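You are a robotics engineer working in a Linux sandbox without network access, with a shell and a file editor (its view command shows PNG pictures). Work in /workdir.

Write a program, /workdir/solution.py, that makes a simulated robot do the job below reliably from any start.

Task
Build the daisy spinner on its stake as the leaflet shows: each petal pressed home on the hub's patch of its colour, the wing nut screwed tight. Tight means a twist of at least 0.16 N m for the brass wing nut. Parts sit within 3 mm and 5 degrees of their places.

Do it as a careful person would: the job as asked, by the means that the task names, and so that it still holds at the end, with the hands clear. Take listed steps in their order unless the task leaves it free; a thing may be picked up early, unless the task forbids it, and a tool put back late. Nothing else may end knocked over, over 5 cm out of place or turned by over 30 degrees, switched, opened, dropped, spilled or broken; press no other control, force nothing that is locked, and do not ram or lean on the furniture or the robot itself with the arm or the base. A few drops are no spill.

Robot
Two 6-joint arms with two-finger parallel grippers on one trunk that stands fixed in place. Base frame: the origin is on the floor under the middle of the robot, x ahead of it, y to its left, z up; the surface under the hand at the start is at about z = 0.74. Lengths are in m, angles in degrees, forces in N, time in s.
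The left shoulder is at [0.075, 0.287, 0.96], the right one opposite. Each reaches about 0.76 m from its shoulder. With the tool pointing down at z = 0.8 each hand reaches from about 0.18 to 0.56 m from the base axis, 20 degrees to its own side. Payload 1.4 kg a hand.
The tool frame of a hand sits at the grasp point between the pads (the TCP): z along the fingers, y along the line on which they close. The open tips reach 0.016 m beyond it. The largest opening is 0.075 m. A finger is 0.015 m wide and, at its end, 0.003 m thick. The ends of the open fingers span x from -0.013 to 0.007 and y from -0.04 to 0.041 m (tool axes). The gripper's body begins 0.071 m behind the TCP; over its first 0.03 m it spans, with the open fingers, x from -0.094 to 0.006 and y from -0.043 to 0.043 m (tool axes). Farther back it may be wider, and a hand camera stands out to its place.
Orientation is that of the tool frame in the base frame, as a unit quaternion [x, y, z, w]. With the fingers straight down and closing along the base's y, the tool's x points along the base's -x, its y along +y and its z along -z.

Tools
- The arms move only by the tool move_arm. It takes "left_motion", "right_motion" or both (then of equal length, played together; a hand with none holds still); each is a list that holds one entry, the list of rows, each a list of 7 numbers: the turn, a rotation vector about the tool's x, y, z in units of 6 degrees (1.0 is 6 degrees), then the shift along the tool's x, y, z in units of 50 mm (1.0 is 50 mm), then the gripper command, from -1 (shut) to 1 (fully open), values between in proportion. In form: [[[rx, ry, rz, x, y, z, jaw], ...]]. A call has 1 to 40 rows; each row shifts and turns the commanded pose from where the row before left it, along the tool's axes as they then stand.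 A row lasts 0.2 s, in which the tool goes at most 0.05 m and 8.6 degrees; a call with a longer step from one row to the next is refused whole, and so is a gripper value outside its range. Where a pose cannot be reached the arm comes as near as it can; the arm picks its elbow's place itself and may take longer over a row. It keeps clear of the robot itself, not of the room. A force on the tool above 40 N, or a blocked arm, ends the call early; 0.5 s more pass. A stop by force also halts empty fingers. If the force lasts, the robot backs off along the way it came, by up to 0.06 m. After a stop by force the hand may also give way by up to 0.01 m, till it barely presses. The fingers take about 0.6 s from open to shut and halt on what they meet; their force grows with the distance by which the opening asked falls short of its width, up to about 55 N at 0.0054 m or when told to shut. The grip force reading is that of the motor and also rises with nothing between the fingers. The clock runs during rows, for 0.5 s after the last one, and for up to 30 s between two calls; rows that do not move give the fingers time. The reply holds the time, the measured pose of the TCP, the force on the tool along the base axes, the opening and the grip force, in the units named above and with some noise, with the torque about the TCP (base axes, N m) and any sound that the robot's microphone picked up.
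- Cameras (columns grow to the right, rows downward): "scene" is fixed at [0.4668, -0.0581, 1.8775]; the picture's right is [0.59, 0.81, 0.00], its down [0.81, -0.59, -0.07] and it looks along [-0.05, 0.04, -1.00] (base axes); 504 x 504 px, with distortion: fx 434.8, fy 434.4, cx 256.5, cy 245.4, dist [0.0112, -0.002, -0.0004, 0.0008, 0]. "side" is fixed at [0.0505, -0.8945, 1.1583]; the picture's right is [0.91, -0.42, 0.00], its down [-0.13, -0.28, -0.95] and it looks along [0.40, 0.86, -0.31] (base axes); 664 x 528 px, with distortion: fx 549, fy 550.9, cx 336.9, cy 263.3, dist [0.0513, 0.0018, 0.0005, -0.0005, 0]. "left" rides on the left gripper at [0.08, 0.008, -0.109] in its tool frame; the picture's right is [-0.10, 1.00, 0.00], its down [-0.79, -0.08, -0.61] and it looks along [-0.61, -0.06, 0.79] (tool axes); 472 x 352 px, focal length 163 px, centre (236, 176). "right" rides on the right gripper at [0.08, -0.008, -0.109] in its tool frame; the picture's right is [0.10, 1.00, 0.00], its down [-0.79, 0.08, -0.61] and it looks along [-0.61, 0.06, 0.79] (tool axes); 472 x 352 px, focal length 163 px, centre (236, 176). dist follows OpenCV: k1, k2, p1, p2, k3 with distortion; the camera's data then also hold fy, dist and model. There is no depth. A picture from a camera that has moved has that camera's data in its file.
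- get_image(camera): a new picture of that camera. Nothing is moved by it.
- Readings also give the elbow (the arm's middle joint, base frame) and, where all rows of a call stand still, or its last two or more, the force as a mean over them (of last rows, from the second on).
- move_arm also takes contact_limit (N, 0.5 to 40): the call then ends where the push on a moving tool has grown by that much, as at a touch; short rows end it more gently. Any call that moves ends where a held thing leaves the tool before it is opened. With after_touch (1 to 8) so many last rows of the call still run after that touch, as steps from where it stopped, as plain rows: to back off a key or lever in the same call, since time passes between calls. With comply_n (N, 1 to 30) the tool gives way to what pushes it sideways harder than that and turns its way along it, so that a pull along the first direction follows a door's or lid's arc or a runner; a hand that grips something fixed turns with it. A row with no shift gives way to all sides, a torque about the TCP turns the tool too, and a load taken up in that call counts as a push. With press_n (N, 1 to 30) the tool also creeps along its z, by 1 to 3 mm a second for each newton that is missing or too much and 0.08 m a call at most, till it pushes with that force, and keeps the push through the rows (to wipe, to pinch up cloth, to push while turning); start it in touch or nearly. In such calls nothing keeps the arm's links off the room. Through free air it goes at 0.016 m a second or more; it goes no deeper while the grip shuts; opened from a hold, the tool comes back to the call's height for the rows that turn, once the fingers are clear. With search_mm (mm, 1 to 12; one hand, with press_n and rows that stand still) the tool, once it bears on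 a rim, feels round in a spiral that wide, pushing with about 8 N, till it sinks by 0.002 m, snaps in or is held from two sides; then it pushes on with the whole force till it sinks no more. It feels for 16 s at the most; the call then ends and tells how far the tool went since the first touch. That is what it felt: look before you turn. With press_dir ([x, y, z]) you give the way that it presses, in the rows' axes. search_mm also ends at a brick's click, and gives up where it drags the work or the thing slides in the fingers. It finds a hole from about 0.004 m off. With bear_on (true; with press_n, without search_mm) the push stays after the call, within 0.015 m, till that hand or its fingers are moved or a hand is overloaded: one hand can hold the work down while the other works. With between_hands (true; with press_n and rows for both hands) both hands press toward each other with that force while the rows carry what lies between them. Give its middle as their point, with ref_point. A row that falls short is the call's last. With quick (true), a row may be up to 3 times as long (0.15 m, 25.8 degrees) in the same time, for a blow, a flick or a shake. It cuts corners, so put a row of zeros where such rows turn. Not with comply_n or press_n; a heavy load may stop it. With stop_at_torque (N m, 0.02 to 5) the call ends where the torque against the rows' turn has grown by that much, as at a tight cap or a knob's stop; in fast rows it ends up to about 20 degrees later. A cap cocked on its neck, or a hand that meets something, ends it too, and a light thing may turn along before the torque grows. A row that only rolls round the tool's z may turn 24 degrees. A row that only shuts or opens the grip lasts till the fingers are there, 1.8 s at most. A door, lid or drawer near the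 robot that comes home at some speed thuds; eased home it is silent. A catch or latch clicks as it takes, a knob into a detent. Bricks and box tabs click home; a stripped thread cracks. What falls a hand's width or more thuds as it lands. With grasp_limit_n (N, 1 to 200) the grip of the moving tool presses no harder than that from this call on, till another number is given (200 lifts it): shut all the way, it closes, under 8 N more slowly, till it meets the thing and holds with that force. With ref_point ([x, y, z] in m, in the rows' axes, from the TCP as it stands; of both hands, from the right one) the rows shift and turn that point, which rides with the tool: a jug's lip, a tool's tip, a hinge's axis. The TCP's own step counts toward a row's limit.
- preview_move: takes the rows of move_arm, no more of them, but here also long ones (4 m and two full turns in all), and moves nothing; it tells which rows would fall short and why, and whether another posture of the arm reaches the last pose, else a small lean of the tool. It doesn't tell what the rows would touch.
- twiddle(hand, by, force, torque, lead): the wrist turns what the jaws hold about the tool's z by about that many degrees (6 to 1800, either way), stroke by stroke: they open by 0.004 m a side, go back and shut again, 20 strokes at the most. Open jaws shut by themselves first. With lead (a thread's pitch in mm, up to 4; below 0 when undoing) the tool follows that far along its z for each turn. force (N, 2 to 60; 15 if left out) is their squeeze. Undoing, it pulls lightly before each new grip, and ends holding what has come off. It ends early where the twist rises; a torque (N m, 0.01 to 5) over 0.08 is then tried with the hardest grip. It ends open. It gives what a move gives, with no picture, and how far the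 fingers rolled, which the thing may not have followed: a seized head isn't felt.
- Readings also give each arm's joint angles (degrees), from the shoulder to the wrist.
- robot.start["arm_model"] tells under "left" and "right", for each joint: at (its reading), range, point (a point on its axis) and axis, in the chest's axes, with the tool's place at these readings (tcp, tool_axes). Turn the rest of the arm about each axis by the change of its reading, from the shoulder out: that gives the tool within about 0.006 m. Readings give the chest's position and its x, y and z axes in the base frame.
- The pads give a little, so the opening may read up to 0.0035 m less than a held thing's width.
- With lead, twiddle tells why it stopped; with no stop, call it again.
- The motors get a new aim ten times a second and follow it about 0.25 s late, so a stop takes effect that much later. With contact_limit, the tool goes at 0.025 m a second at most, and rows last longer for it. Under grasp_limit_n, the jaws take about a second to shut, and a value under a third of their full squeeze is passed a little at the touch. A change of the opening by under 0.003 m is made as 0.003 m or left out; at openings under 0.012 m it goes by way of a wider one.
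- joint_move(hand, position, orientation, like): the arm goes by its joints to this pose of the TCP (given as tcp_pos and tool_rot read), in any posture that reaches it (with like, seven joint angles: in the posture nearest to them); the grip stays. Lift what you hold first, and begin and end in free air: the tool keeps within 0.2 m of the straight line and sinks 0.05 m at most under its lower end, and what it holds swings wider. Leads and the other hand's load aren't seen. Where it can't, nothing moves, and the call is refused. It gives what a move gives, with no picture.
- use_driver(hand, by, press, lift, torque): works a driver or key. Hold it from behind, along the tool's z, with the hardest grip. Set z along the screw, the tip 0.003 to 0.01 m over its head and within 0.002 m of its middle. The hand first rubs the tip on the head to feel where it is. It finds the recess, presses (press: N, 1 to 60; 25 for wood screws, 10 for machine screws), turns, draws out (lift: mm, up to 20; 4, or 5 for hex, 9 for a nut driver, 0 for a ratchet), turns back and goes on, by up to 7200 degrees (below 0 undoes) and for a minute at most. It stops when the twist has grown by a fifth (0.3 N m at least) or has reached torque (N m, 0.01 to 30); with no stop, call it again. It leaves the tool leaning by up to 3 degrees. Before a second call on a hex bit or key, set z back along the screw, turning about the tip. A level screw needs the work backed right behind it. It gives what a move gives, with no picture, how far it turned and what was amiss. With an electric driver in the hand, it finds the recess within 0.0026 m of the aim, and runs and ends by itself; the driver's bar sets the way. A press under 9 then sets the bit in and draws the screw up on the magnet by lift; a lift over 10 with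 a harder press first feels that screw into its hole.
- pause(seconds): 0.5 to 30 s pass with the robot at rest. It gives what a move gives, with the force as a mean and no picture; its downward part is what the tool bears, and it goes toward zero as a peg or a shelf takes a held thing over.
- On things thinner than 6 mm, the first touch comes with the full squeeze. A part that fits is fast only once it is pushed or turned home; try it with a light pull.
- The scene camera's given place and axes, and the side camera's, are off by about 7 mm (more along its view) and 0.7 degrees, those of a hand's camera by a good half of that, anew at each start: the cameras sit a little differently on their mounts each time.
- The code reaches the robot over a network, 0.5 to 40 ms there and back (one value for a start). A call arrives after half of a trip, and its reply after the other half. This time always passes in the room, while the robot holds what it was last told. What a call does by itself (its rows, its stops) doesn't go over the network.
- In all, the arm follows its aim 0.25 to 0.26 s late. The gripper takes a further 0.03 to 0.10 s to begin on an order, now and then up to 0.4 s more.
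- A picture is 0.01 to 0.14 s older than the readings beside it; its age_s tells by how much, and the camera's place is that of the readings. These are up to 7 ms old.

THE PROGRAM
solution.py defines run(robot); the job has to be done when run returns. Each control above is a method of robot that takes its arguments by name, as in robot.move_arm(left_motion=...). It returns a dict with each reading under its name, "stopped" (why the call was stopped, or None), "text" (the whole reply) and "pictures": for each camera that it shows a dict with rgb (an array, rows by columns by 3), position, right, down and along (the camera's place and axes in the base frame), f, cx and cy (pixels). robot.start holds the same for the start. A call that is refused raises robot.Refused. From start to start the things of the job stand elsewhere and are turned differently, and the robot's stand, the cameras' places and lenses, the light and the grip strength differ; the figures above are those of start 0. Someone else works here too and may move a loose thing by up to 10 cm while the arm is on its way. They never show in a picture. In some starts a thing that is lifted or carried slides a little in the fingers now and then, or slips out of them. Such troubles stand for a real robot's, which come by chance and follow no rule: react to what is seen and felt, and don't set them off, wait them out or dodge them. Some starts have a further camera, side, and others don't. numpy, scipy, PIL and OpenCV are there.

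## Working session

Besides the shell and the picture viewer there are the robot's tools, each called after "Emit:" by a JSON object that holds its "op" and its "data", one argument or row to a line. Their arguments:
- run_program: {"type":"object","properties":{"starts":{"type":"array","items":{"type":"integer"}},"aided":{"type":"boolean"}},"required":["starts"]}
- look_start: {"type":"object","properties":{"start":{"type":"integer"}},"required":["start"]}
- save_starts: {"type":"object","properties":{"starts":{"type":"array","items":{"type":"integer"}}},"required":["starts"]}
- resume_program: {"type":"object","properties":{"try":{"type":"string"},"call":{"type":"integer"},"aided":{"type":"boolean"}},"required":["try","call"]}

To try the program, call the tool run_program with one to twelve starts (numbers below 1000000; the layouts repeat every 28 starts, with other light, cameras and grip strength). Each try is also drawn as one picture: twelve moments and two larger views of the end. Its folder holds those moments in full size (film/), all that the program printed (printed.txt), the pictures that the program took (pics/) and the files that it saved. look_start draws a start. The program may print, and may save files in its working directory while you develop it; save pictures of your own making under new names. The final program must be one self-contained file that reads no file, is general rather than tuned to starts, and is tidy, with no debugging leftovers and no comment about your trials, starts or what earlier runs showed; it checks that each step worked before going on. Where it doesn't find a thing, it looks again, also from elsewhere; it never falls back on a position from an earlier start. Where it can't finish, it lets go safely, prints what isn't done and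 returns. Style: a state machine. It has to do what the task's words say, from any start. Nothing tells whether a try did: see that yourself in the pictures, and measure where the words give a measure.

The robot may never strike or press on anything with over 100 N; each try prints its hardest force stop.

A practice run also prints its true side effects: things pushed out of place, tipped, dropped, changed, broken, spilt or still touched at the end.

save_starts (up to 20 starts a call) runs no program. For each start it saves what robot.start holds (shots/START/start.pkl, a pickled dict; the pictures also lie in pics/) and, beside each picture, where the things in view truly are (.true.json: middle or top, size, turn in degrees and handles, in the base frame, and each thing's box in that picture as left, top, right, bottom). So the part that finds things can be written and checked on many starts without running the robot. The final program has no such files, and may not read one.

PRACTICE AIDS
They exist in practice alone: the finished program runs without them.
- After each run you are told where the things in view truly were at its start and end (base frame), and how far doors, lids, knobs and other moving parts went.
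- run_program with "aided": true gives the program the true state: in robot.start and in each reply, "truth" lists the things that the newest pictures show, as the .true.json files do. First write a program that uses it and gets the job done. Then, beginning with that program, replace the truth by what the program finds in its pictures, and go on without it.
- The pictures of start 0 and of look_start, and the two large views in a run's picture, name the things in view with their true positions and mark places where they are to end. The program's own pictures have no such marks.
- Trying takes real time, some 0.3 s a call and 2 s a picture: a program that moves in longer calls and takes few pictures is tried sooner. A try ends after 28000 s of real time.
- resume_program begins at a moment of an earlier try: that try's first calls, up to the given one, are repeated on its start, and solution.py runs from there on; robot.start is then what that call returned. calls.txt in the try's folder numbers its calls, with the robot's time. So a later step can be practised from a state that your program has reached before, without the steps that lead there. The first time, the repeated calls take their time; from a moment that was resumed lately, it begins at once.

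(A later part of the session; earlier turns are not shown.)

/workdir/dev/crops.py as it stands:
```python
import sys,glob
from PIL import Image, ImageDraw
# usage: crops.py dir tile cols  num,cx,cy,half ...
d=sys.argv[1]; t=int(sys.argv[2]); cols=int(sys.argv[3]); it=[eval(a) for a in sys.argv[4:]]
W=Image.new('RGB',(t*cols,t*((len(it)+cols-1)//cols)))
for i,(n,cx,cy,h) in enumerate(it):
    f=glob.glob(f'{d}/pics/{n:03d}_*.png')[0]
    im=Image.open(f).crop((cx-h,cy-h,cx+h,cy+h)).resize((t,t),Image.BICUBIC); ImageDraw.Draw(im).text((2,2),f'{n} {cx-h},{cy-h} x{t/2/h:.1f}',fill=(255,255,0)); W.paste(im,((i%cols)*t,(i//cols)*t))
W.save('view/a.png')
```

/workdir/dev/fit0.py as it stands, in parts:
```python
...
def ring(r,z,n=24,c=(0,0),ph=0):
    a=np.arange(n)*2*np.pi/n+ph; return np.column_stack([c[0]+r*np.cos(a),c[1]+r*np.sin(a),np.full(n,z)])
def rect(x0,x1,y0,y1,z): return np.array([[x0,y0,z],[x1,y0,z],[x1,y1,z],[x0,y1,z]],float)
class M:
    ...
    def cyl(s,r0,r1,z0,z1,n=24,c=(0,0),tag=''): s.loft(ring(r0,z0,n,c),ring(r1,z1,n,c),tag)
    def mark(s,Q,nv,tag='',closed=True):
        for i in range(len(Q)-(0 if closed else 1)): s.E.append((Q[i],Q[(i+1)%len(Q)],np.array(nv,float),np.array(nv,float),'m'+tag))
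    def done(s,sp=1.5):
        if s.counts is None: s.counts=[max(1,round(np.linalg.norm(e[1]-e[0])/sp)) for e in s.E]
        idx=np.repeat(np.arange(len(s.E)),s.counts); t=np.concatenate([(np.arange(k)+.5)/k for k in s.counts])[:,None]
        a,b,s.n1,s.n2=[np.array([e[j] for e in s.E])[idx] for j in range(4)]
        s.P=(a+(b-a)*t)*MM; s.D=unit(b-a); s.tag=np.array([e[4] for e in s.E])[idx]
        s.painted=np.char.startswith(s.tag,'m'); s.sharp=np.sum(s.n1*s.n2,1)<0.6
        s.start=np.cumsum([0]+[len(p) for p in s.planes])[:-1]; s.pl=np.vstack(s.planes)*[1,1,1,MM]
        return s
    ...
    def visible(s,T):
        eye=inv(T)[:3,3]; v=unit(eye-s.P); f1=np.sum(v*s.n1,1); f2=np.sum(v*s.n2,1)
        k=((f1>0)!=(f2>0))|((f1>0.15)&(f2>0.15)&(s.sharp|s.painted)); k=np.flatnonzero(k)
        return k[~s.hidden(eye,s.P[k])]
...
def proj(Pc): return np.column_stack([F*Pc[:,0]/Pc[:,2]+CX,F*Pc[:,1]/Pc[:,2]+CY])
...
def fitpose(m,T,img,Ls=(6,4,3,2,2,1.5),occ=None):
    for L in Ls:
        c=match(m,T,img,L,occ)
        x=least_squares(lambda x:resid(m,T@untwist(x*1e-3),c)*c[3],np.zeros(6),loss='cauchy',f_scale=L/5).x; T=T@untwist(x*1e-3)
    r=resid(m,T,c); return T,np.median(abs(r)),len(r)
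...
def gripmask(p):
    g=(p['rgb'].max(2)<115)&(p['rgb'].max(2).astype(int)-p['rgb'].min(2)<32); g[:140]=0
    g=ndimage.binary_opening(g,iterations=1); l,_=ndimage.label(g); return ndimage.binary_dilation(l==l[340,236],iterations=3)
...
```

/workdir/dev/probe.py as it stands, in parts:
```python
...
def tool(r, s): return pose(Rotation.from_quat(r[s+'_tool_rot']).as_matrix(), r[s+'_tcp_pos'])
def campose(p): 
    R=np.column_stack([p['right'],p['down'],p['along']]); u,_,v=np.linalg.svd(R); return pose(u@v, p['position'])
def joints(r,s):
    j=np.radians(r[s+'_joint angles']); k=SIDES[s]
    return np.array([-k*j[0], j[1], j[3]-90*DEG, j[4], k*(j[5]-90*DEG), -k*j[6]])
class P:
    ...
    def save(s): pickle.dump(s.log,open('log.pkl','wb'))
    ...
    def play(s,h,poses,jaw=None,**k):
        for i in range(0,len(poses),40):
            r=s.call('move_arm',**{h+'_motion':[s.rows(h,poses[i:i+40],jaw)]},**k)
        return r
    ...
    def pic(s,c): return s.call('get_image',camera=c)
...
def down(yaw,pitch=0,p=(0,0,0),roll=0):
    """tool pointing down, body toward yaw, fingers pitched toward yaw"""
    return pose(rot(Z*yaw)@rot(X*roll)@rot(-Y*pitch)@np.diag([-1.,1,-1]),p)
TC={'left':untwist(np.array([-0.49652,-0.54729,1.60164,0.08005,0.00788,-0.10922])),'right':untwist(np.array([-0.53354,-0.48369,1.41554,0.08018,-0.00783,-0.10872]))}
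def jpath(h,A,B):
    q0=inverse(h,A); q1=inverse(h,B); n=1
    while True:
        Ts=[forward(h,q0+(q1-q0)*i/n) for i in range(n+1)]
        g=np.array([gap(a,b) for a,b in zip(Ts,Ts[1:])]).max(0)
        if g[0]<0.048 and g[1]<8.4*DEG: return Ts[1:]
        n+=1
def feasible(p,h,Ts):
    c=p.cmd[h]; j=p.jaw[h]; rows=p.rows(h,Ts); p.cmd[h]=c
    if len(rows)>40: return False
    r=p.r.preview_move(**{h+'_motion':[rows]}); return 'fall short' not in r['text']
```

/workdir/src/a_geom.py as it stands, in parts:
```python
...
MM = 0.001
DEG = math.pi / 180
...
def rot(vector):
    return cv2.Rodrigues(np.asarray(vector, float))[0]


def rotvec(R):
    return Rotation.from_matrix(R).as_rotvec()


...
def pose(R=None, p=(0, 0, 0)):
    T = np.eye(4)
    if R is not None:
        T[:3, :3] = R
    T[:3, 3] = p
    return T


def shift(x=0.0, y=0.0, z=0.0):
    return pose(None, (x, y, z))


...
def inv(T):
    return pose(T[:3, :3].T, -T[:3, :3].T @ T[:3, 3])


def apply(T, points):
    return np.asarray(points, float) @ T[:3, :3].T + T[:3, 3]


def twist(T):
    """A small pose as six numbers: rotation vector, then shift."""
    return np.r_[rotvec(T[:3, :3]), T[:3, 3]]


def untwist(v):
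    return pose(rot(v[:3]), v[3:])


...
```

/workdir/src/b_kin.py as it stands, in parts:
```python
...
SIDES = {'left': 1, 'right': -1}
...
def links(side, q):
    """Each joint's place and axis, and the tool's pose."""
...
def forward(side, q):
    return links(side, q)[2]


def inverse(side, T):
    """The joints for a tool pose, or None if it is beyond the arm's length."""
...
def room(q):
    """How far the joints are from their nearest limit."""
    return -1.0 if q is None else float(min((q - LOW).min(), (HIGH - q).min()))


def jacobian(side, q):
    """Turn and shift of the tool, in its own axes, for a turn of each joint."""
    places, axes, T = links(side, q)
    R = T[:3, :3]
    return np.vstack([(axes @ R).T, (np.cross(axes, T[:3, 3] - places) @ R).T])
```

```bash
cd /workdir
cat > dev/calerr.py <<'EOF'
exec(open('/workdir/dev/fit0.py').read())
import glob,json
par=dict(R=44,t=12,rb=12,h=24,rh=4,p1=23.5,p2=34.5,rp=2.5,hp=8,a0=16.5,a1=42.5,w=8)
def build(p,counts):
    m=M(counts); m.cyl(p['R'],p['R'],0,p['t'],64); m.cyl(p['rb'],p['rb'],p['t'],p['h'],32); m.mark(ring(p['rh'],p['h'],16),Z)
    for k in range(6):
        R=rot(Z*k*60*DEG); m.mark(rect(p['a0'],p['a1'],-p['w'],p['w'],p['t'])@R.T,Z)
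        for r in (p['p1'],p['p2']): m.cyl(p['rp'],p['rp'],p['t'],p['t']+p['hp'],12,(R@X*r)[:2])
    return m.done()
m=build(par,None)
out={}
for run,c,yaw in (('006_start3',(0.441,0.007),-6),('006_start6',(0.388,0.053),1),('006_start34',(0.388,0.053),1)):
    H=pose(rot(Z*yaw*DEG),(*c,0.74)); res=[]
    for f in sorted(glob.glob(f'runs/{run}/pics/*.png')):
        cam=f.split('_')[-1][:-4]
        if cam not in SIDES or '000_' in f: continue
        p=json.load(open(f[:-3]+'json')); p['rgb']=np.array(Image.open(f).convert('RGB')); img=p['rgb'].astype(np.float32); C=campose(p); T=inv(C)@H; occ=gripmask(p)
        uv=proj(T[None,:3,3])[0]
        if T[2,3]<0.05 or not(60<uv[0]<410 and 20<uv[1]<150): continue
        G=np.sqrt(sum(np.sum(cv2.Sobel(cv2.GaussianBlur(img,(0,0),1),-1,a,1-a)**2,2) for a in (0,1))); G=np.minimum(G,200)
        k=m.visible(T); P=apply(T,m.P[k]); best=(0,)
        for s in (0.94,1,1.06):
          for dx in range(-16,17,2):
            for dy in range(-16,17,2):
              D=pose(rot([dy/F,dx/F,0]))@pose(None,T[:3,3]*(s-1)); u=np.clip(proj(apply(D,P)).round().astype(int),0,[471,351]); v=G[u[:,1],u[:,0]].mean()
              if v>best[0]: best=(v,D@T)
        T,e,k=fitpose(m,best[1],img,Ls=(4,3,2,2,1.5,1.5),occ=occ)
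        if e<0.2: res.append(dict(cam=cam,C=C,T=T,H=H,e=e,f=f,k=k))
    print(run,len(res)); out[run]=res
pickle.dump(out,open('dev/err.pkl','wb'))
EOF
time python3 dev/calerr.py
cat > dev/calerr2.py <<'EOF'
exec(open('/workdir/dev/fit0.py').read())
D=pickle.load(open('dev/err.pkl','rb'))
for r in D['006_start3'][:24]:
    h=r['cam']; Tr=r['C']@inv(TC[h]); Tt=r['H']@inv(r['T'])@inv(TC[h]); q=inverse(h,Tr); qt=inverse(h,Tt)
    print(r['f'][-13:],np.degrees(q).round(0),None if qt is None else np.degrees(qt-q).round(1), np.degrees(rotvec(Tt[:3,:3]@Tr[:3,:3].T)).round(1),((Tt-Tr)[:3,3]*1000).round(1),round(r['e'],2))
EOF
python3 dev/calerr2.py
```

```text
006_start3 68
006_start6 6
006_start34 28
/007_left.png [-36.  41. -22.  50. -12.  67.] [-2.1 -4.5  7.2 -7.5  2.2 -3.7] [-2.  -3.5  2.1] [ -8.5 -10.5   7. ] 0.14
/011_left.png [-42.  36.  -3.  34.  18. -89.] [-1.7 -3.5  5.3 -6.2  1.9 -3.4] [-3.5 -4.3  2.1] [-3.5 -9.2 11.4] 0.14
/018_left.png [-40.  53. -31.  57.  -6.  40.] [-2.2 -4.7  8.3 -8.4  1.7 -3.8] [-2.3 -3.8  1.9] [ -9.1 -13.9   2.8] 0.14
/025_left.png [-33.  22.  29.  13. -35.  30.] [-2.5 -3.3  4.2 -6.7  2.4 -4.3] [-1.7 -3.   1.7] [ -6.7 -11.7   7.9] 0.15
/028_left.png [-32.  20.  31.  12. -35.  31.] [-2.3 -3.5  4.3 -6.8  2.5 -4.3] [-1.7 -3.2  2. ] [ -5.  -10.1   8.3] 0.15
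/031_left.png [-33.  22.  29.  11. -36.  30.] [-2.6 -3.4  4.3 -6.8  2.4 -4.3] [-1.7 -3.   1.7] [ -7.1 -11.7   8.4] 0.16
/034_left.png [-51.  18.  25.  29.  -4.  55.] [-3.1 -2.6  3.  -5.3  2.1 -4.9] [-3.5 -2.9  2.2] [ -9.6 -14.9   7.1] 0.12
/038_left.png [-46.  44. -13.  56.  -4.  84.] [-2.8 -3.6  6.  -7.2  1.7 -4.5] [-2.4 -3.9  1.9] [-11.4 -13.7   2.7] 0.15
/041_left.png [-39.  43. -16.  41.  -5. -10.] [-1.9 -3.7  6.1 -7.2  1.6 -3.4] [-2.9 -3.5  1.9] [ -6.4 -13.8   6.2] 0.14
/048_left.png [-46.  44. -13.  43. -14.  97.] [-2.7 -3.9  6.5 -7.7  2.2 -4.3] [-2.5 -3.4  1.9] [-12.6 -12.7   7.4] 0.11
/052_left.png [-39.  44. -12.  48. -14.  62.] [-2.4 -3.6  6.  -7.3  1.7 -3.9] [-1.9 -3.6  1.7] [ -8.4 -13.6   3.6] 0.13
/055_left.png [-38.  44. -12.  49. -14.  62.] [-2.1 -3.8  6.2 -7.5  1.9 -4. ] [-1.8 -3.8  2.1] [ -6.7 -11.5   3.5] 0.14
/058_left.png [-39.  45. -12.  48. -15.  62.] [-2.4 -3.6  6.  -7.4  1.6 -4. ] [-2.  -3.6  1.8] [ -8.1 -14.2   3.4] 0.15
/062_left.png [-38.  26.   8.  24.  -3. -19.] [-2.  -3.3  4.2 -5.8  1.9 -3.3] [-3.3 -3.4  1.8] [ -5.7 -13.   11.5] 0.13
/065_left.png [-42.  57. -40.  80.  -8.  90.] [ -2.2  -6.1  11.3 -10.2   1.5  -4.2] [-1.7 -4.4  1.9] [ -9.4 -10.1  -1.3] 0.14
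/069_left.png [-52.  23.  19.  19.  29. -14.] [-2.4 -2.4  2.5 -4.   2.  -4.1] [-4.8 -3.5  1.6] [ -7.5 -14.9  10.4] 0.14
/072_left.png [-54.  44. -11.  42.  14.  97.] [-2.5 -2.8  4.8 -6.   1.7 -4.5] [-4.  -3.3  2.2] [-12.7 -11.3   6.8] 0.12
/076_left.png [-45.  42. -21.  46.   7. -34.] [-2.1 -3.8  6.1 -7.   1.9 -3.5] [-3.6 -3.8  1.9] [ -7.  -14.7   7.5] 0.13
/079_left.png [-35.  29.  -1.  42.  14. -56.] [-1.7 -3.6  5.  -6.1  1.4 -3.1] [-3.1 -4.5  1.7] [ -1.8 -11.2   8. ] 0.14
/082_left.png [-35.  28.   0.  42.  14. -55.] [-1.4 -3.7  5.  -6.1  1.6 -3.1] [-3.  -4.7  2. ] [-0.5 -8.8  8.3] 0.14
/085_left.png [-35.  29.  -1.  41.  13. -56.] [-1.7 -3.6  4.9 -6.   1.4 -3.1] [-3.1 -4.5  1.7] [ -2.  -11.3   8.6] 0.14
/089_left.png [-55.  57. -40.  62.  14.  -4.] [-2.  -4.3  7.7 -7.8  1.3 -4. ] [-4.3 -3.4  2.1] [ -9.6 -15.7   2.2] 0.12
/092_left.png [-36.  65. -58.  70. -16.  57.] [ -2.1 -10.3  17.2 -14.3   1.8  -3.7] [-3.3 -5.6  1.8] [ -4.4 -16.9  15.6] 0.14
/099_left.png [-41.  39.   4.  15. -12.   4.] [-1.9 -2.9  5.1 -6.5  2.1 -3.6] [-2.6 -2.6  2.2] [ -8.5 -10.3   6.6] 0.13
real	0m26.220s
user	0m48.714s
sys	0m2.144s
```

```bash
cd /workdir; cat > dev/calerr3.py <<'EOF'
exec(open('/workdir/dev/fit0.py').read())
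D=pickle.load(open('dev/err.pkl','rb'))
pts=np.vstack([ring(40,12,6),ring(12,24,3)])*MM
def grav(h,q):
    pl,ax,T=links(h,q)
    cs=[(pl[1]+pl[2])/2,(pl[2]+pl[3])/2,(pl[3]+pl[4])/2,apply(T,[-0.04,0,-0.09])]; ms=[1.2,1.0,0.6,0.9]; first=[1,2,3,5]
    return np.array([sum(m*ax[j]@np.cross(c-pl[j],-9.81*Z) for c,m,f in zip(cs,ms,first) if j<=f) for j in range(6)])
def models(h,q,Tr,g,x,kind):
    cam=untwist(x[:6]); x=x[6:]
    if kind=='joint': T=forward(h,q+x[:6])
    if kind=='joint+grav': T=forward(h,q+x[:6]+x[6:12]*g)
    if kind=='world': T=pose(rot(x[:3])@Tr[:3,:3],Tr[:3,3]+x[3:6])
    if kind=='base': T=untwist(x[:6])@Tr
    if kind=='base+joint': T=untwist(x[:6])@forward(h,q+x[6:12])
    if kind=='base+joint+grav': T=untwist(x[:6])@forward(h,q+x[6:12]+x[12:18]*g)
    if kind=='world+joint': Tr=forward(h,q+x[6:12]); T=pose(rot(x[:3])@Tr[:3,:3],Tr[:3,3]+x[3:6])
    return T@TC[h]@cam
for run in D:
  for h in SIDES:
    S=[r for r in D[run] if r['cam']==h]
    if len(S)<10: continue
    for r in S: r['Tr']=r['C']@inv(TC[h]); r['q']=inverse(h,r['Tr'])
    S=[r for r in S if r['q'] is not None]
    for r in S: r['g']=grav(h,r['q'])
    print(run,h,len(S))
    for kind,n in (('joint',6),('joint+grav',12),('world',6),('base',6),('base+joint',12),('world+joint',12),('base+joint+grav',18)):
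        def res(x):
            o=[]
            for r in S:
                T=inv(models(h,r['q'],r['Tr'],r['g'],x,kind))@r['H']; d=twist(inv(r['T'])@T); o.append(np.r_[d[:3]/DEG/0.3,d[3:]/MM/0.7])
            return np.r_[np.ravel(o),x*5]
        s=least_squares(res,np.zeros(6+n),loss='soft_l1'); e=s.fun[:6*len(S)].reshape(-1,6)
        print('  ',kind.ljust(16),'deg',(e[:,:3].std(0)*.3).round(2),'mm',(e[:,3:].std(0)*.7).round(2),'cam',np.degrees(s.x[:3]).round(1),(s.x[3:6]*1000).round(1),np.degrees(s.x[6:]).round(1))
EOF
python3 dev/calerr3.py
```

```text
006_start3 left 37
   joint            deg [0.35 0.48 0.21] mm [3.18 2.85 3.13] cam [-0.1  1.2 -1.3] [-4.  -0.1  2.5] [-1.9 -3.4  5.1 -6.1  1.6 -1.8]
   joint+grav       deg [0.57 0.56 0.24] mm [1.77 2.28 1.75] cam [-0.3  1.2 -1.3] [-3.9 -3.8  6.4] [-2.  -7.5  4.9 -5.3  1.6 -1.8  0.   0.3  0.1 -0.1  2.6  4.9]
   world            deg [0.66 0.45 0.24] mm [2.34 2.63 3.86] cam [ 0.   0.6 -1.5] [-2.9  5.  -1. ] [-2.2 -4.3  0.7 -0.3 -0.6  0.1]
   base             deg [0.6  0.48 0.26] mm [3.08 2.76 4.84] cam [-0.1  1.4 -2. ] [-6.1  4.3 -0.1] [-2.  -4.4 -0.3  3.5 -2.2 -1.6]
   base+joint       deg [0.24 0.39 0.17] mm [1.75 1.66 1.65] cam [ 0.   0.6 -1. ] [-2.3 -0.   3.6] [ 0.  -0.1 -0.1 -1.2  0.3  0.2 -0.5  0.5 -0.6 -4.6  1.3 -1.2]
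   world+joint      deg [0.24 0.39 0.17] mm [1.75 1.64 1.66] cam [ 0.   0.4 -0.8] [-1.7  0.   3.5] [-0.  -0.1  0.3 -1.2  0.3  0.2 -0.7  0.5 -0.6 -4.5  1.3 -1.4]
   base+joint+grav  deg [0.24 0.39 0.17] mm [1.73 1.66 1.67] cam [-0.   0.6 -1.1] [-2.4 -1.7  5.2] [ 0.1  0.  -0.1 -1.3  0.3  0.2 -0.5 -0.7 -0.6 -4.4  1.3 -1.2 -0.   0.   0.1  0.3  0.7  1.1]
006_start3 right 31
   joint            deg [0.36 0.37 0.16] mm [2.73 3.04 3.04] cam [ 0.3 -1.6  0.9] [ 7.   3.7 -1.4] [ 0.3 -1.5  2.9 -3.5  0.   1.7]
   joint+grav       deg [0.49 0.37 0.18] mm [2.4  2.89 2.71] cam [ 0.  -1.4  0.9] [ 7.5 -1.1  2.4] [ 0.  -4.3  2.9 -2.8  0.3  1.7 -0.   0.2  0.   0.3  1.6  2.5]
   world            deg [0.37 0.5  0.16] mm [2.26 3.04 3.07] cam [ 0.4 -2.6  2.4] [11.1  6.6 -2.3] [ 1.2 -2.   0.2 -0.1  0.1 -0.1]
   base             deg [0.37 0.49 0.16] mm [2.37 3.05 3.82] cam [ 0.4 -2.5  2.3] [10.7  6.6 -2.4] [ 1.2 -1.9  0.1  1.6  1.1 -0.9]
   base+joint       deg [0.36 0.33 0.15] mm [2.28 2.93 2.58] cam [ 0.4 -1.5  0.9] [7.7 0.8 1.3] [-0.4 -0.4 -0.1 -0.2 -0.6  0.1 -0.   0.4  0.4 -2.9  0.6  1.7]
   world+joint      deg [0.35 0.33 0.16] mm [2.27 2.9  2.54] cam [ 0.3  0.4 -1.4] [1.2 0.8 1. ] [-0.3 -0.7 -0.6 -0.3 -0.5  0.3  0.5  0.5  0.1 -2.5  0.7  4.7]
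   base+joint+grav  deg [0.37 0.32 0.15] mm [2.31 2.92 2.59] cam [ 0.2 -1.5  1. ] [ 7.8 -0.3  2.4] [ 0.  -1.   0.1  0.4 -0.3  0.1 -0.   0.   0.6 -2.5  0.6  1.8 -0.   0.1 -0.1  0.6  0.8  1.3]
006_start34 left 28
   joint            deg [0.23 0.18 0.2 ] mm [1.05 0.95 0.54] cam [ 0.1  0.3 -0.7] [-3.8  1.3 -0.9] [-0.8 -0.   0.3 -0.4  2.6 -0.8]
   joint+grav       deg [0.21 0.16 0.19] mm [0.67 0.95 0.54] cam [-0.1  0.3 -0.7] [-3.9 -1.   1. ] [-0.7 -0.8  0.6  0.1  2.6 -0.8  0.   0.1 -0.1  0.8  0.6  1.1]
   world            deg [0.3  0.22 0.58] mm [1.44 1.48 1.95] cam [ 0.   2.2 -2.4] [-8.2  0.6 -0.9] [ 2.  -1.8 -2.   0.1  0.1 -0. ]
   base             deg [0.31 0.24 0.57] mm [1.72 1.69 2.87] cam [ 0.1  1.8 -2. ] [-7.2  2.  -1. ] [ 1.9 -1.7 -1.6  1.5  2.3 -0.8]
   base+joint       deg [0.21 0.18 0.15] mm [0.9  0.84 0.38] cam [ 0.   0.6 -0.8] [-4.3  1.2 -1. ] [ 0.3 -0.3 -0.7  0.3  0.5 -0.  -0.6 -0.   0.7 -0.7  2.3 -1. ]
   world+joint      deg [0.21 0.18 0.15] mm [0.93 0.81 0.46] cam [ 0.   0.6 -0.7] [-3.9  1.  -0.9] [ 0.3 -0.3 -0.2  0.2  0.1  0.1 -1.2  0.   0.7 -0.7  2.2 -1.3]
   base+joint+grav  deg [0.2  0.13 0.14] mm [0.62 0.77 0.38] cam [-0.1  0.6 -0.8] [-4.3 -0.6  0.7] [ 0.2 -0.5 -0.7  0.5  0.3 -0.  -0.6 -0.5  0.6 -0.2  2.2 -1.   0.   0.1 -0.1  0.7  0.8 -1.1]
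```

```bash
cd /workdir; cat >> dev/calerr3.py <<'EOF'
print()
for run,h in (('006_start3','left'),('006_start3','right')):
    S=[r for r in D[run] if r['cam']==h and r['q'] is not None]; kind='base+joint'
    def res(x):
        o=[]
        for r in S:
            T=inv(models(h,r['q'],r['Tr'],r['g'],x,kind))@r['H']; d=twist(inv(r['T'])@T); d[:3]=r['H'][:3,:3]@d[:3]; d[3:]=r['H'][:3,:3]@d[3:]; o.append(np.r_[d[:3]/DEG/0.3,d[3:]/MM/0.7])
        return np.r_[np.ravel(o),x*25]
    s=least_squares(res,np.zeros(18),loss='cauchy'); e=s.fun[:6*len(S)].reshape(-1,6); print(np.degrees(s.x[:3]).round(1),s.x[3:6]*1000,np.degrees(s.x[6:9]).round(1),s.x[9:12]*1000,np.degrees(s.x[12:]).round(1))
    pq=None
    for r,a in zip(S,e):
        print(r['f'][-13:-4],np.degrees(r['q']).round(0),'' if pq is None else ''.join('+' if v>0 else '-' for v in r['q']-pq),(a[:3]*.3).round(1),(a[3:]*.7).round(1),round(np.linalg.norm(r['T'][:3,3]),2)); pq=r['q']
EOF
python3 dev/calerr3.py | tail -72 | cut -c1-130
```

```text
   base+joint+grav  deg [0.2  0.13 0.14] mm [0.62 0.77 0.38] cam [-0.1  0.6 -0.8] [-4.3 -0.6  0.7] [ 0.2 -0.5 -0.7  0.5  0.3 -0.  

[ 0.1  0.5 -1. ] [-2.2228 -0.4802  3.894 ] [-0.  -0.1 -0.1] [-22.538    4.2768   3.6511] [-0.4  0.5 -0.9 -4.4  1.3 -1.3]
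/007_left [-36.  41. -22.  50. -12.  67.]  [ 0.2 -0.   0.1] [-0.1  1.6 -0.6] 0.26
/011_left [-42.  36.  -3.  34.  18. -89.] --+-+- [0.2 0.  0.2] [0.4 1.9 0.2] 0.25
/018_left [-40.  53. -31.  57.  -6.  40.] ++-+-+ [ 0.  -0.  -0.1] [-0.8 -0.3 -0.1] 0.21
/025_left [-33.  22.  29.  13. -35.  30.] +-+--- [ 0.  -0.1  0.1] [ 0.5  0.1 -0.1] 0.23
/028_left [-32.  20.  31.  12. -35.  31.] +-+--+ [ 0.  -0.3  0.4] [2.5 2.  0.6] 0.24
/031_left [-33.  22.  29.  11. -36.  30.] -+---- [ 0.  -0.2  0.1] [ 0.5 -0.   0.4] 0.22
/034_left [-51.  18.  25.  29.  -4.  55.] ---+++ [-0.3  0.1  0.1] [ 0.8  0.2 -0.1] 0.26
/038_left [-46.  44. -13.  56.  -4.  84.] ++-+++ [-0. -0. -0.] [-0.8 -1.   0.5] 0.2
/041_left [-39.  43. -16.  41.  -5. -10.] +----- [-0.   0.1 -0.2] [-0.6  0.2 -0.2] 0.22
/048_left [-46.  44. -13.  43. -14.  97.] -+++-+ [-0.  -0.1 -0.1] [-0.8 -0.3  0.2] 0.2
/052_left [-39.  44. -12.  48. -14.  62.] ++++-- [-0.   0.  -0.2] [ 0.1 -1.   0.2] 0.19
/055_left [-38.  44. -12.  49. -14.  62.] +-++-+ [ 0.1 -0.2  0.2] [1.7 1.2 0.6] 0.2
/058_left [-39.  45. -12.  48. -15.  62.] -+---- [-0.1  0.1 -0.1] [ 0.2 -1.8  0.5] 0.19
/062_left [-38.  26.   8.  24.  -3. -19.] +-+-+- [-0.1 -0.1 -0.2] [-0.2 -0.1  0.2] 0.25
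/065_left [-42.  57. -40.  80.  -8.  90.] -+-+-+ [ 0.  -0.2  0.2] [ 1.3  1.  -0.4] 0.22
/069_left [-52.  23.  19.  19.  29. -14.] --+-+- [-0.1  0.  -0.1] [0.7 0.1 0.3] 0.26
/072_left [-54.  44. -11.  42.  14.  97.] -+-+-+ [-0.2  0.3  0.2] [-0.1  0.6 -0.8] 0.24
/076_left [-45.  42. -21.  46.   7. -34.] +--+-- [ 0.1 -0.2 -0.1] [-0.2  0.2  0.1] 0.26
/079_left [-35.  29.  -1.  42.  14. -56.] +-+-+- [-0.1  0.  -0.2] [-0.4 -1.1 -0.2] 0.25
/082_left [-35.  28.   0.  42.  14. -55.] +-++++ [ 0.  -0.1  0.1] [1.3 1.3 0. ] 0.26
/085_left [-35.  29.  -1.  41.  13. -56.] -+---- [-0.1  0.  -0.3] [-0.6 -1.2  0.3] 0.25
/089_left [-55.  57. -40.  62.  14.  -4.] -+-+++ [-0.3  0.1  0.2] [ 0.7  0.7 -0.3] 0.25
/092_left [-36.  65. -58.  70. -16.  57.] ++-+-+ [-1.4 -2.  -0.1] [ 9.  -7.9  9.6] 0.22
/099_left [-41.  39.   4.  15. -12.   4.] --+-+- [0.4 0.4 0.2] [-2.   5.  -2.8] 0.17
/102_left [-44.  47. -30.  75.  -7.  80.] -+-+++ [-0.1  0.1  0.2] [ 0.9  0.2 -0.2] 0.25
/106_left [-39.  54. -32.  56.  -5.  -7.] ++--+- [-0.2  0.1 -0.2] [-0.8 -0.3  0.1] 0.21
/109_left [-39.  54. -31.  55.  -4.  -7.] +++-+- [ 0.1 -0.2  0.2] [1.6 2.2 0.2] 0.21
/112_left [-39.  55. -32.  54.  -5.  -8.] -+---- [-0.1  0.1 -0.1] [-0.3 -0.6 -0.2] 0.2
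/116_left [-31.  43. -10.  37. -17.  50.] +-+--+ [ 0.1 -0.  -0. ] [-0.4 -0.4 -0.2] 0.21
/119_left [-26.  51. -25.  71. -36. 107.] ++-+-+ [ 0.1 -0.3 -0.2] [-0.1 -0.4 -0.1] 0.21
/123_left [-38.  30.   7.  48.  -3. 107.] --+-++ [0.2 0.2 0.1] [ 0.5 -0.4  0.2] 0.24
/127_left [-34.  31.   9.  29. -18.  97.] +++--- [ 0.1  0.  -0.2] [-0.6 -0.6 -0.1] 0.23
/130_left [-35.  44. -13.  40.  -8.  71.] -+-++- [0.1 0.1 0. ] [0.2 0.9 0.1] 0.22
/134_left [-39.  29.  13.  24.  -5.  94.] --+-++ [-0.   0.3  0.1] [ 0.   0.5 -0.4] 0.24
/137_left [-39.  27.  14.  24.  -3.  95.] --+-++ [-0.1  0.1  0.1] [ 0.2  0.8 -0.2] 0.25
/140_left [-40.  29.  13.  23.  -5.  94.] -+---- [ 0.   0.2 -0.2] [-1.8 -1.5 -0. ] 0.24
/143_left [-30.  33.  11.   9. -19.  59.] ++---- [ 0.2 -0.1 -0. ] [-1.2 -0.1 -0.1] 0.21
[ 0.4 -1.3  0.7] [7.2536 0.294  1.5412] [-0.4 -0.3 -0.1] [ -3.5212 -11.2774   3.6852] [ 0.   0.3  0.5 -3.1  0.5  2.1]
174_right [ 40.  16.  24.  28.  17. -81.]  [-0.1  0.  -0.2] [ 1.1 -0.9  0.3] 0.26
177_right [  29.   54.  -38.   74.   35. -102.] -+-++- [ 0.1 -0.2  0. ] [-0.8  0.1  0.6] 0.23
184_right [ 23.  36.  -0.  32.  17. 100.] --+--+ [-0.4 -0.1  0. ] [-0.4 -0.6 -1.3] 0.27
187_right [ 18.  62. -38.  71.  21.  92.] -+-++- [-0.1 -0.4  0.1] [ 0.5  1.  -0.3] 0.23
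191_right [ 28.  59. -48.  65.  17.  -9.] +----- [ 0.   0.1 -0.2] [-0.3 -0.8 -0.8] 0.23
194_right [ 29.  58. -49.  66.  17.  -9.] +--++- [0.  0.  0.1] [-2.2  0.9 -0.2] 0.24
197_right [ 28.  60. -50.  65.  16. -10.] -+---- [-0.   0.  -0.2] [ 0.2 -1.2 -0.6] 0.24
200_right [40. 29. 19.  7. -8.  8.] +-+--+ [-0.   0.1 -0. ] [ 0.4 -0.2 -0.4] 0.21
204_right [ 29.  29.  16.  33.  42. -90.] -+-++- [-0. -0.  0.] [-0.1  1.  -0.1] 0.2
207_right [ 37.  26.  13.  37. -16.  90.] +--+-+ [ 0.   0.  -0.1] [ 0.9 -0.2  0.2] 0.23
210_right [ 30.  40. -10.  52.  -1.  87.] -+-++- [-0.2  0.   0. ] [-0.1  0.3  0. ] 0.23
213_right [ 19.  57. -40.  81.  24. 100.] -+-+++ [-0.1 -0.3  0.3] [ 0.6  0.4 -1. ] 0.27
217_right [ 25.  38.  -9.  64.  36. -89.] +-+-+- [-0.1 -0.1 -0.2] [ 1.6 -1.   0.9] 0.26
220_right [ 26.  36.  -8.  65.  37. -90.] +-+++- [ 0.  -0.1  0.2] [-0.3  1.6  1.4] 0.26
223_right [ 25.  38.  -9.  64.  36. -91.] -+---- [ 0.  -0.1 -0.1] [ 1.8 -0.3  0.8] 0.26
227_right [ 31.  40.  -8.  33.  20. -17.] +++--+ [ 0.2 -0.1 -0.2] [ 1.1 -0.8  0.5] 0.21
230_right [ 26.  29.  12.  18.  21. -37.] --+-+- [0.1 0.1 0.1] [-1.1  1.4  0.3] 0.25
233_right [41. 33.  7. 22. -6. 15.] ++-+-+ [ 0.2  0.1 -0. ] [ 0.8 -0.4  0.2] 0.22
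239_right [ 40.  36.   4.  24.  17. -53.] -+-++- [ 0.  -0.   0.1] [-0.7  1.   0.2] 0.19
243_right [ 28.  17.  32.  17.  30. -88.] --+-+- [-0.   0.2  0.2] [-1.   1.7 -0.2] 0.26
246_right [ 28.  15.  33.  17.  31. -88.] --+-+- [0.2 0.  0.2] [-0.9  1.7  0. ] 0.26
249_right [ 28.  16.  33.  15.  31. -88.] -+---- [ 0.  -0.  -0.2] [ 1.  -0.2 -0.1] 0.26
252_right [33. 24. 24. 16. -5. 66.] ++-+-+ [ 0.1  0.1 -0.1] [ 1.1 -0.5  0.2] 0.23
256_right [ 42.  23.  15.  28.   4. -70.] +--++- [-0.3 -0.1 -0.2] [ 0.2 -1.  -0.1] 0.26
259_right [ 46.  28.   5.  25. -23.   1.] ++---+ [0.  0.1 0. ] [-0.1 -0.1  0. ] 0.25
262_right [ 23.  43. -14.  46.  16.  39.] -+-+++ [ 0.  -0.   0.1] [-0.2  0.7  0.2] 0.24
268_right [ 45.  32.   9.  30. -36.  76.] +-+--+ [-1.8  1.9 -0. ] [-13.6 -14.5 -14.5] 0.19
278_right [ 44.  38.  -1.  38. -28. 100.] -+-+++ [-0.  -0.   0.3] [-1.1  0.9 -0.4] 0.21
282_right [ 44.  53. -26.  57. -33. 107.] ++-+-+ [ 0.   0.  -0.1] [ 0.3 -0.6  0.1] 0.19
286_right [ 43.  59. -38.  57. -31. 108.] -+-+++ [0.1 0.1 0.2] [-1.9  0.5  0.1] 0.21
289_right [ 43.  46. -19.  42. -25.  98.] --+-+- [-0.1  0.1  0.1] [-1.5  0.5 -0.7] 0.23
```

```bash
cd /workdir
cat > dev/fric.py <<'EOF'
exec(open('/workdir/dev/probe.py').read())
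def grav(h,q):
    pl,ax,T=links(h,q)
    cs=[(pl[1]+pl[2])/2,(pl[2]+pl[3])/2,(pl[3]+pl[4])/2,apply(T,[-0.04,0,-0.09])]; ms=[1.2,1.0,0.6,0.9]; first=[1,2,3,5]
    return np.array([sum(m*ax[j]@np.cross(c-pl[j],-9.81*Z) for c,m,f in zip(cs,ms,first) if j<=f) for j in range(6)])
L=pickle.load(open('runs/006_start3/log.pkl','rb'))
import matplotlib; matplotlib.use('Agg'); import matplotlib.pyplot as plt
EOF
python3 -c "import matplotlib; print(matplotlib.__version__)"; python3 -c "import torch" ; python3 -c "import numba"; python3 -c "import sklearn"; which gcc cc
sed -i '$d' dev/fric.py; cat >> dev/fric.py <<'EOF'
for h in SIDES:
  E=[];G=[];S=[];pq=None
  for n,k,r in L:
    if n=='move_arm' and h+'_motion' in k:
        rows=np.array(k[h+'_motion'][0]); c=k['_cmd'][h]; qc=inverse(h,c); 
        i=len(rows)-1
        while i>0 and abs(rows[i,:6]).max()<1e-6: i-=1
        prev=c@inv(untwist(np.r_[rows[i,:3]*6*DEG,rows[i,3:6]*0.05])); dq=qc-inverse(h,prev)
        E.append(np.degrees(joints(r,h)-qc)); G.append(grav(h,qc)); S.append(np.degrees(dq))
  E,G,S=map(np.array,(E,G,S)); print(h)
  for j in range(6):
    ok=abs(S[:,j])>0.6; s=np.sign(S[ok,j]); g=G[ok,j]
    A=np.column_stack([np.ones(len(s)),s,g,s*abs(g),S[ok,j]]); x=np.linalg.lstsq(A,E[ok,j],rcond=None)[0]
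    print(j,'const,sign,g,sign*|g|,speed',x.round(3),'res',(E[ok,j]-A@x).std().round(3),'g range',g.min().round(1),g.max().round(1),' mean+',E[ok,j][s>0].mean().round(2),' mean-',E[ok,j][s<0].mean().round(2))
EOF
python3 dev/fric.py
```

```text
left
0 const,sign,g,sign*|g|,speed [-0.069 -0.221  0.     0.    -0.031] res 0.113 g range 0.0 0.0  mean+ -0.35  mean- 0.2
1 const,sign,g,sign*|g|,speed [-0.183 -0.63   0.023 -0.018 -0.016] res 0.17 g range 5.6 12.5  mean+ -0.78  mean- 0.85
2 const,sign,g,sign*|g|,speed [-0.437 -0.577  0.13  -0.     0.018] res 0.488 g range 4.4 5.5  mean+ -0.29  mean- 0.75
3 const,sign,g,sign*|g|,speed [-0.285 -0.159  0.147 -0.506 -0.012] res 0.302 g range -0.2 0.9  mean+ -0.59  mean- 0.24
4 const,sign,g,sign*|g|,speed [ 0.04  -0.32   0.02  -0.623 -0.016] res 0.165 g range -0.4 0.4  mean+ -0.42  mean- 0.49
5 const,sign,g,sign*|g|,speed [-0.017 -0.35   5.765 -2.045 -0.019] res 0.19 g range -0.0 0.0  mean+ -0.5  mean- 0.45
right
0 const,sign,g,sign*|g|,speed [ 0.037 -0.231  0.     0.    -0.017] res 0.113 g range 0.0 0.0  mean+ -0.22  mean- 0.31
1 const,sign,g,sign*|g|,speed [-0.402 -0.606  0.068 -0.004 -0.052] res 0.397 g range 5.6 13.4  mean+ -0.49  mean- 1.05
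2 const,sign,g,sign*|g|,speed [ 2.558 -1.329 -0.519  0.143  0.02 ] res 0.694 g range 4.6 5.9  mean+ -0.6  mean- 0.3
3 const,sign,g,sign*|g|,speed [-0.133 -0.363  0.317 -0.155  0.048] res 0.438 g range -0.2 1.1  mean+ -0.23  mean- 0.32
4 const,sign,g,sign*|g|,speed [-0.057 -0.321  0.279 -0.536 -0.009] res 0.128 g range -0.4 0.4  mean+ -0.54  mean- 0.42
5 const,sign,g,sign*|g|,speed [-0.115 -0.27   1.399 -5.602 -0.021] res 0.168 g range -0.0 0.0  mean+ -0.53  mean- 0.3Traceback (most recent call last):
  File "<string>", line 1, in <module>
    import matplotlib; print(matplotlib.__version__)
    ^^^^^^^^^^^^^^^^^
ModuleNotFoundError: No module named 'matplotlib'
Traceback (most recent call last):
  File "<string>", line 1, in <module>
    import torch
ModuleNotFoundError: No module named 'torch'
Traceback (most recent call last):
  File "<string>", line 1, in <module>
    import numba
ModuleNotFoundError: No module named 'numba'
Traceback (most recent call last):
  File "<string>", line 1, in <module>
    import sklearn
ModuleNotFoundError: No module named 'sklearn'
which: no gcc in (/usr/local/sbin:/usr/local/bin:/usr/sbin:/usr/bin:/sbin:/bin)
which: no cc in (/usr/local/sbin:/usr/local/bin:/usr/sbin:/usr/bin:/sbin:/bin)
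```

```bash
cd /workdir; cat >> dev/probe.py <<'EOF'
def qmeas(r,h):
    q=joints(r,h); T=tool(r,h); ch=np.array(r['chest position'])-[0,0,0.96]
    J=jacobian(h,q); e=twist(inv(forward(h,q))@T); w=np.r_[[1/0.0008]*3,[1/0.0002]*3]
    A=np.vstack([J*w[:,None],np.eye(6)/0.0007]); return q+np.linalg.lstsq(A,np.r_[e*w,np.zeros(6)],rcond=None)[0]
def go(p,h,T,jaw=None,still=0):
    if room(inverse(h,T))<-0.03: print('no ik',T[:3,3]); return False
    Ts=jpath(h,p.cmd[h],T)
    if not feasible(p,h,Ts): print('infeasible',T[:3,3]); return False
    p.play(h,Ts+[T]*still,jaw); return True
EOF
cat > solution.py <<'EOF'
exec(open('/workdir/dev/probe.py').read())
def run(robot):
    p=P(robot); rng=np.random.default_rng(1); h='left'
    go(p,'right',down(-30*DEG,0,(0.28,-0.42,0.95)))
    T0=down(-30*DEG,15*DEG,(0.47,0.12,0.86)); go(p,h,T0); q0=inverse(h,T0)
    d=0
    for s in [1]*10+[-1]*20+[1]*20:
        d+=s*0.15; r=p.play(h,[forward(h,q0+d*DEG*np.array([1,-1,1,1,1,1]))]); print('stair %.2f'%d,(np.degrees(qmeas(r,h)-q0)*[1,-1,1,1,1,1]).round(2),r['left_wrist_force'])
    D=np.radians([0.27,0.8,0.55,0.4,0.45,0.45])
    for k in range(10):
        T=T0@untwist(np.r_[rng.normal(0,0.5,3)*DEG,rng.normal(0,1.5,3)*MM]); qd=inverse(h,T); o=[]
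        for it in range(4):
            qm=qmeas(p.last,h); qc=inverse(h,p.cmd[h]); dq=qd-qm
            new=np.where(abs(dq)>0.04*DEG,qd+np.sign(dq)*D,qc) if it==0 else np.where(abs(dq)>0.04*DEG,np.where(np.sign(dq)==np.sign(qc-qm),qc+dq,qd+np.sign(dq)*D*0.8),qc)
            r=p.play(h,[forward(h,new)]); o.append((twist(inv(T)@tool(r,h))[3:]*1000).round(1))
        print('S1',*o)
    for k in range(8):
        T=T0@untwist(np.r_[rng.normal(0,0.5,3)*DEG,rng.normal(0,1.5,3)*MM]); qd=inverse(h,T)
        amp=[1.8,1.8,-1.6,-1.6,1.4,1.4,-1.25,-1.25,1.1,1.1,-1.0,-1.0,0] if k%2 else [2.5,-2.3,2.1,-1.9,1.7,-1.5,1.3,-1.1,0.9,0]
        r=p.play(h,[forward(h,qd+a*D*[1,-1,1,1,1,1]) for a in amp]); print('S2',k%2,(twist(inv(T)@tool(r,h))[3:]*1000).round(1),np.degrees(qmeas(r,h)-qd).round(2))
    # stake close-ups
    ax=np.array([0.473,0.05])
    for yaw,pitch,back,z in [(-30,12,0.0,0.86),(-30,35,0.0,0.855),(-110,0,0.0,0.86),(-100,15,0.04,0.86),(60,10,0.0,0.86),(-150,0,0.01,0.86),(-140,20,0.06,0.86),(0,50,0.0,0.86)]:
        T=down(yaw*DEG,pitch*DEG,(ax[0]+back*math.cos(yaw*DEG),ax[1]+back*math.sin(yaw*DEG),z))
        if go(p,h,shift(z=0.03)@T) and go(p,h,T,still=1): p.pic(h)
        go(p,h,shift(z=0.03)@p.cmd[h])
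    # fingers over free table
    for hh,sg in SIDES.items():
        go(p,hh,down(sg*60*DEG,0,(0.3,sg*0.55,0.9))); go(p,hh,down(sg*60*DEG,0,(0.3,sg*0.55,0.8)))
        for jaw in (1,0.5,0,-0.5,-0.8,-1,1):
            r=p.play(hh,[p.cmd[hh]]*4,jaw); p.pic(hh); print(hh,jaw,r[hh+'_gripper_width'],r[hh+'_grip_force'])
        go(p,hh,down(sg*60*DEG,0,(0.3,sg*0.55,0.9)))
    # one hand looks at the other
    A=down(-90*DEG,30*DEG,(0.36,0.03,0.92))
    go(p,'left',A)
    for yaw,pitch,pos in [(90,60,(0.36,-0.06,0.99)),(45,50,(0.33,-0.07,0.95)),(130,50,(0.42,-0.07,0.95)),(20,60,(0.40,-0.1,0.93))]:
        if go(p,'right',down(yaw*DEG,pitch*DEG,pos),still=1): p.pic('right'); p.pic('left')
    p.pic('side')
    p.save()
EOF
```

```text
(no output)
```

Emit:
{"op": "run_program", "data": {
  "starts": [1],
  "aided": true
}}

```text
start 1: the program ran to its end; ended at 174 s after 213 calls; force stops 0; side effects: none; picture: runs/007_start1/film.png
truly, at the start (base frame, m): spinner hub middle [0.305, 0.17, 0.752], turned -129.0 degrees; daisy centre middle [0.557, -0.079, 0.748], turned 40.0 degrees; red petal middle [0.498, -0.153, 0.749], turned -162.0 degrees; orange petal middle [0.428, 0.317, 0.771], turned 30.0 degrees; yellow petal middle [0.267, -0.277, 0.748], turned -82.0 degrees; green petal middle [0.224, 0.346, 0.748], turned 52.0 degrees; blue petal middle [0.381, -0.054, 0.748], turned 83.0 degrees; purple petal middle [0.427, 0.143, 0.748], turned -10.0 degrees; brass wing nut middle [0.28, -0.118, 0.748], turned -73.0 degrees; spinner stake middle [0.358, 0.05, 0.787], turned -90.0 degrees; right petal rack middle [0.427, -0.229, 0.754], turned -99.0 degrees; left petal rack middle [0.365, 0.309, 0.754], turned 90.0 degrees; daisy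 spinner leaflet middle [0.724, 0.12, 0.873], turned -93.0 degrees
truly, at the end (base frame, m): spinner hub middle [0.305, 0.17, 0.752], turned -129.0 degrees; daisy centre middle [0.557, -0.079, 0.748], turned 40.0 degrees; red petal middle [0.498, -0.153, 0.749], turned -162.0 degrees; orange petal middle [0.428, 0.317, 0.771], turned 30.0 degrees; yellow petal middle [0.267, -0.277, 0.748], turned -82.0 degrees; green petal middle [0.224, 0.346, 0.748], turned 52.0 degrees; blue petal middle [0.381, -0.054, 0.748], turned 83.0 degrees; purple petal middle [0.427, 0.143, 0.748], turned -10.0 degrees; brass wing nut middle [0.28, -0.118, 0.748], turned -73.0 degrees; spinner stake middle [0.358, 0.05, 0.787], turned -90.0 degrees; right petal rack middle [0.427, -0.229, 0.754], turned -99.0 degrees; left petal rack middle [0.365, 0.309, 0.754], turned 90.0 degrees; daisy spinner leaflet middle [0.724, 0.12, 0.873], turned -93.0 degrees
tair -0.75 [-0.88 -1.1  -1.07 -0.86 -0.88 -1.19] [-0.8, 0.1, -0.2]
stair -0.60 [-0.78 -1.09 -1.09 -0.82 -0.78 -1.08] [-0.1, -0.5, -0.2]
stair -0.45 [-0.58 -1.06 -1.01 -0.8  -0.76 -0.88] [1.5, -0.6, -0.1]
stair -0.30 [-0.42 -1.07 -0.61 -0.81 -0.76 -0.81] [1.2, -1.1, -0.2]
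stair -0.15 [-0.32 -0.85 -0.11 -0.8  -0.47 -0.69] [0.5, -0.5, -1.2]
stair 0.00 [-0.29 -0.85 -0.11 -0.62 -0.26 -0.55] [1.2, 0.4, -0.8]
stair 0.15 [ 0.06 -0.52  0.11 -0.59 -0.27 -0.28] [1.3, 0.7, 0.0]
stair 0.30 [ 0.17 -0.49  0.11 -0.07 -0.26 -0.19] [1.2, 0.1, -1.0]
stair 0.45 [ 0.29 -0.49  0.1   0.    0.   -0.12] [0.9, -1.5, -0.5]
stair 0.60 [ 0.44 -0.49  0.12  0.03  0.25  0.08] [1.6, -0.5, 0.0]
stair 0.75 [ 0.66 -0.06  0.47  0.06  0.23  0.33] [1.7, -1.6, -0.1]
stair 0.90 [ 0.87 -0.09  0.5   0.59  0.43  0.49] [0.9, -0.2, -0.8]
stair 1.05 [0.94 0.09 0.63 0.63 0.65 0.59] [0.9, -1.0, 0.7]
stair 1.20 [1.08 0.34 0.91 0.63 0.62 0.7 ] [2.6, -0.4, 0.2]
stair 1.35 [1.18 0.69 1.41 0.79 1.03 0.83] [-1.0, -1.1, -0.4]
stair 1.50 [1.32 0.73 1.41 0.82 1.02 1.  ] [1.1, -0.8, -0.4]
S1 [ 0.1 -0.4  0. ] [-1.   0.9  0.1] [0.6 0.1 0.4] [ 1.   1.3 -0.5]
S1 [0.1 1.  1.5] [ 0.4 -2.2  0.6] [-0.4  0.5 -2.9] [-2.2 -0.3 -1.9]
S1 [-0.7 -1.1  0.8] [ 1.3 -0.2  0.7] [ 2.  -1.2  1.1] [-1.8  0.9 -1.2]
S1 [-0.6  0.7  1.3] [ 5.3 -0.7  3.2] [-0.   0.7  0.8] [ 0.4 -0.8 -1.5]
S1 [-0.1  1.3  0.4] [ 0.9 -1.3  1.1] [-0.3  1.  -0.7] [-0.1 -1.6 -0.9]
S1 [ 0.6 -0.1  1.1] [3.7 1.  3.6] [1.  0.2 1.3] [-0.3 -0.8 -0.2]
S1 [-0.4  1.  -0.8] [ 0.3 -0.1 -0.2] [1.2 0.2 0.6] [ 0.3 -0.8  0.4]
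S1 [ 0.2 -0.6 -1.3] [1.9 0.9 2.6] [-0.5 -1.3  1.9] [0.5 0.6 0.4]
S1 [-0.7 -0.5 -0.8] [1.5 0.9 1.3] [-2.1  0.  -1.1] [-2.  -0.4 -0.8]
S1 [1.  0.1 0.8] [ 0.4 -0.7  0.3] [ 0.   0.7 -0. ] [ 0.5 -0.3 -0.1]
S2 0 [ 2.5 -0.5  0.7] [-0.04 -0.04  0.33  0.18 -0.04  0.12]
S2 1 [1.9 0.2 0.8] [ 0.07 -0.11  0.41 -0.04 -0.13  0.02]
S2 0 [1.5 0.  0.1] [ 0.02  0.02  0.08  0.22 -0.05  0.19]
S2 1 [-0.5  0.6 -0.1] [ 0.18  0.12 -0.23  0.08 -0.3  -0.05]
S2 0 [1.4 0.1 0.5] [ 0.03 -0.08  0.27 -0.01 -0.01  0.07]
S2 1 [-0.6  0.9 -0.4] [ 0.15 -0.   -0.12  0.   -0.12 -0.09]
S2 0 [ 1.6  0.1 -0.2] [-0.01  0.03 -0.04  0.38  0.05  0.13]
S2 1 [-1.   0.1 -0.3] [ 0.07  0.1  -0.27  0.08 -0.17 -0.17]
left 1 0.0749 0.1
left 0.5 0.0562 0.1
left 0 0.0382 0.1
left -0.5 0.0191 0.1
left -0.8 0.0079 0.1
left -1 0.0 41.6
left 1 0.0745 0.2
right 1 0.0749 0.1
right 0.5 0.0562 0.1
right 0 0.0382 0.0
right -0.5 0.0191 0.0
right -0.8 0.0079 0.2
right -1 0.0 41.2
right 1 0.0749 0.0
no ik [ 0.42 -0.07  0.95]
```

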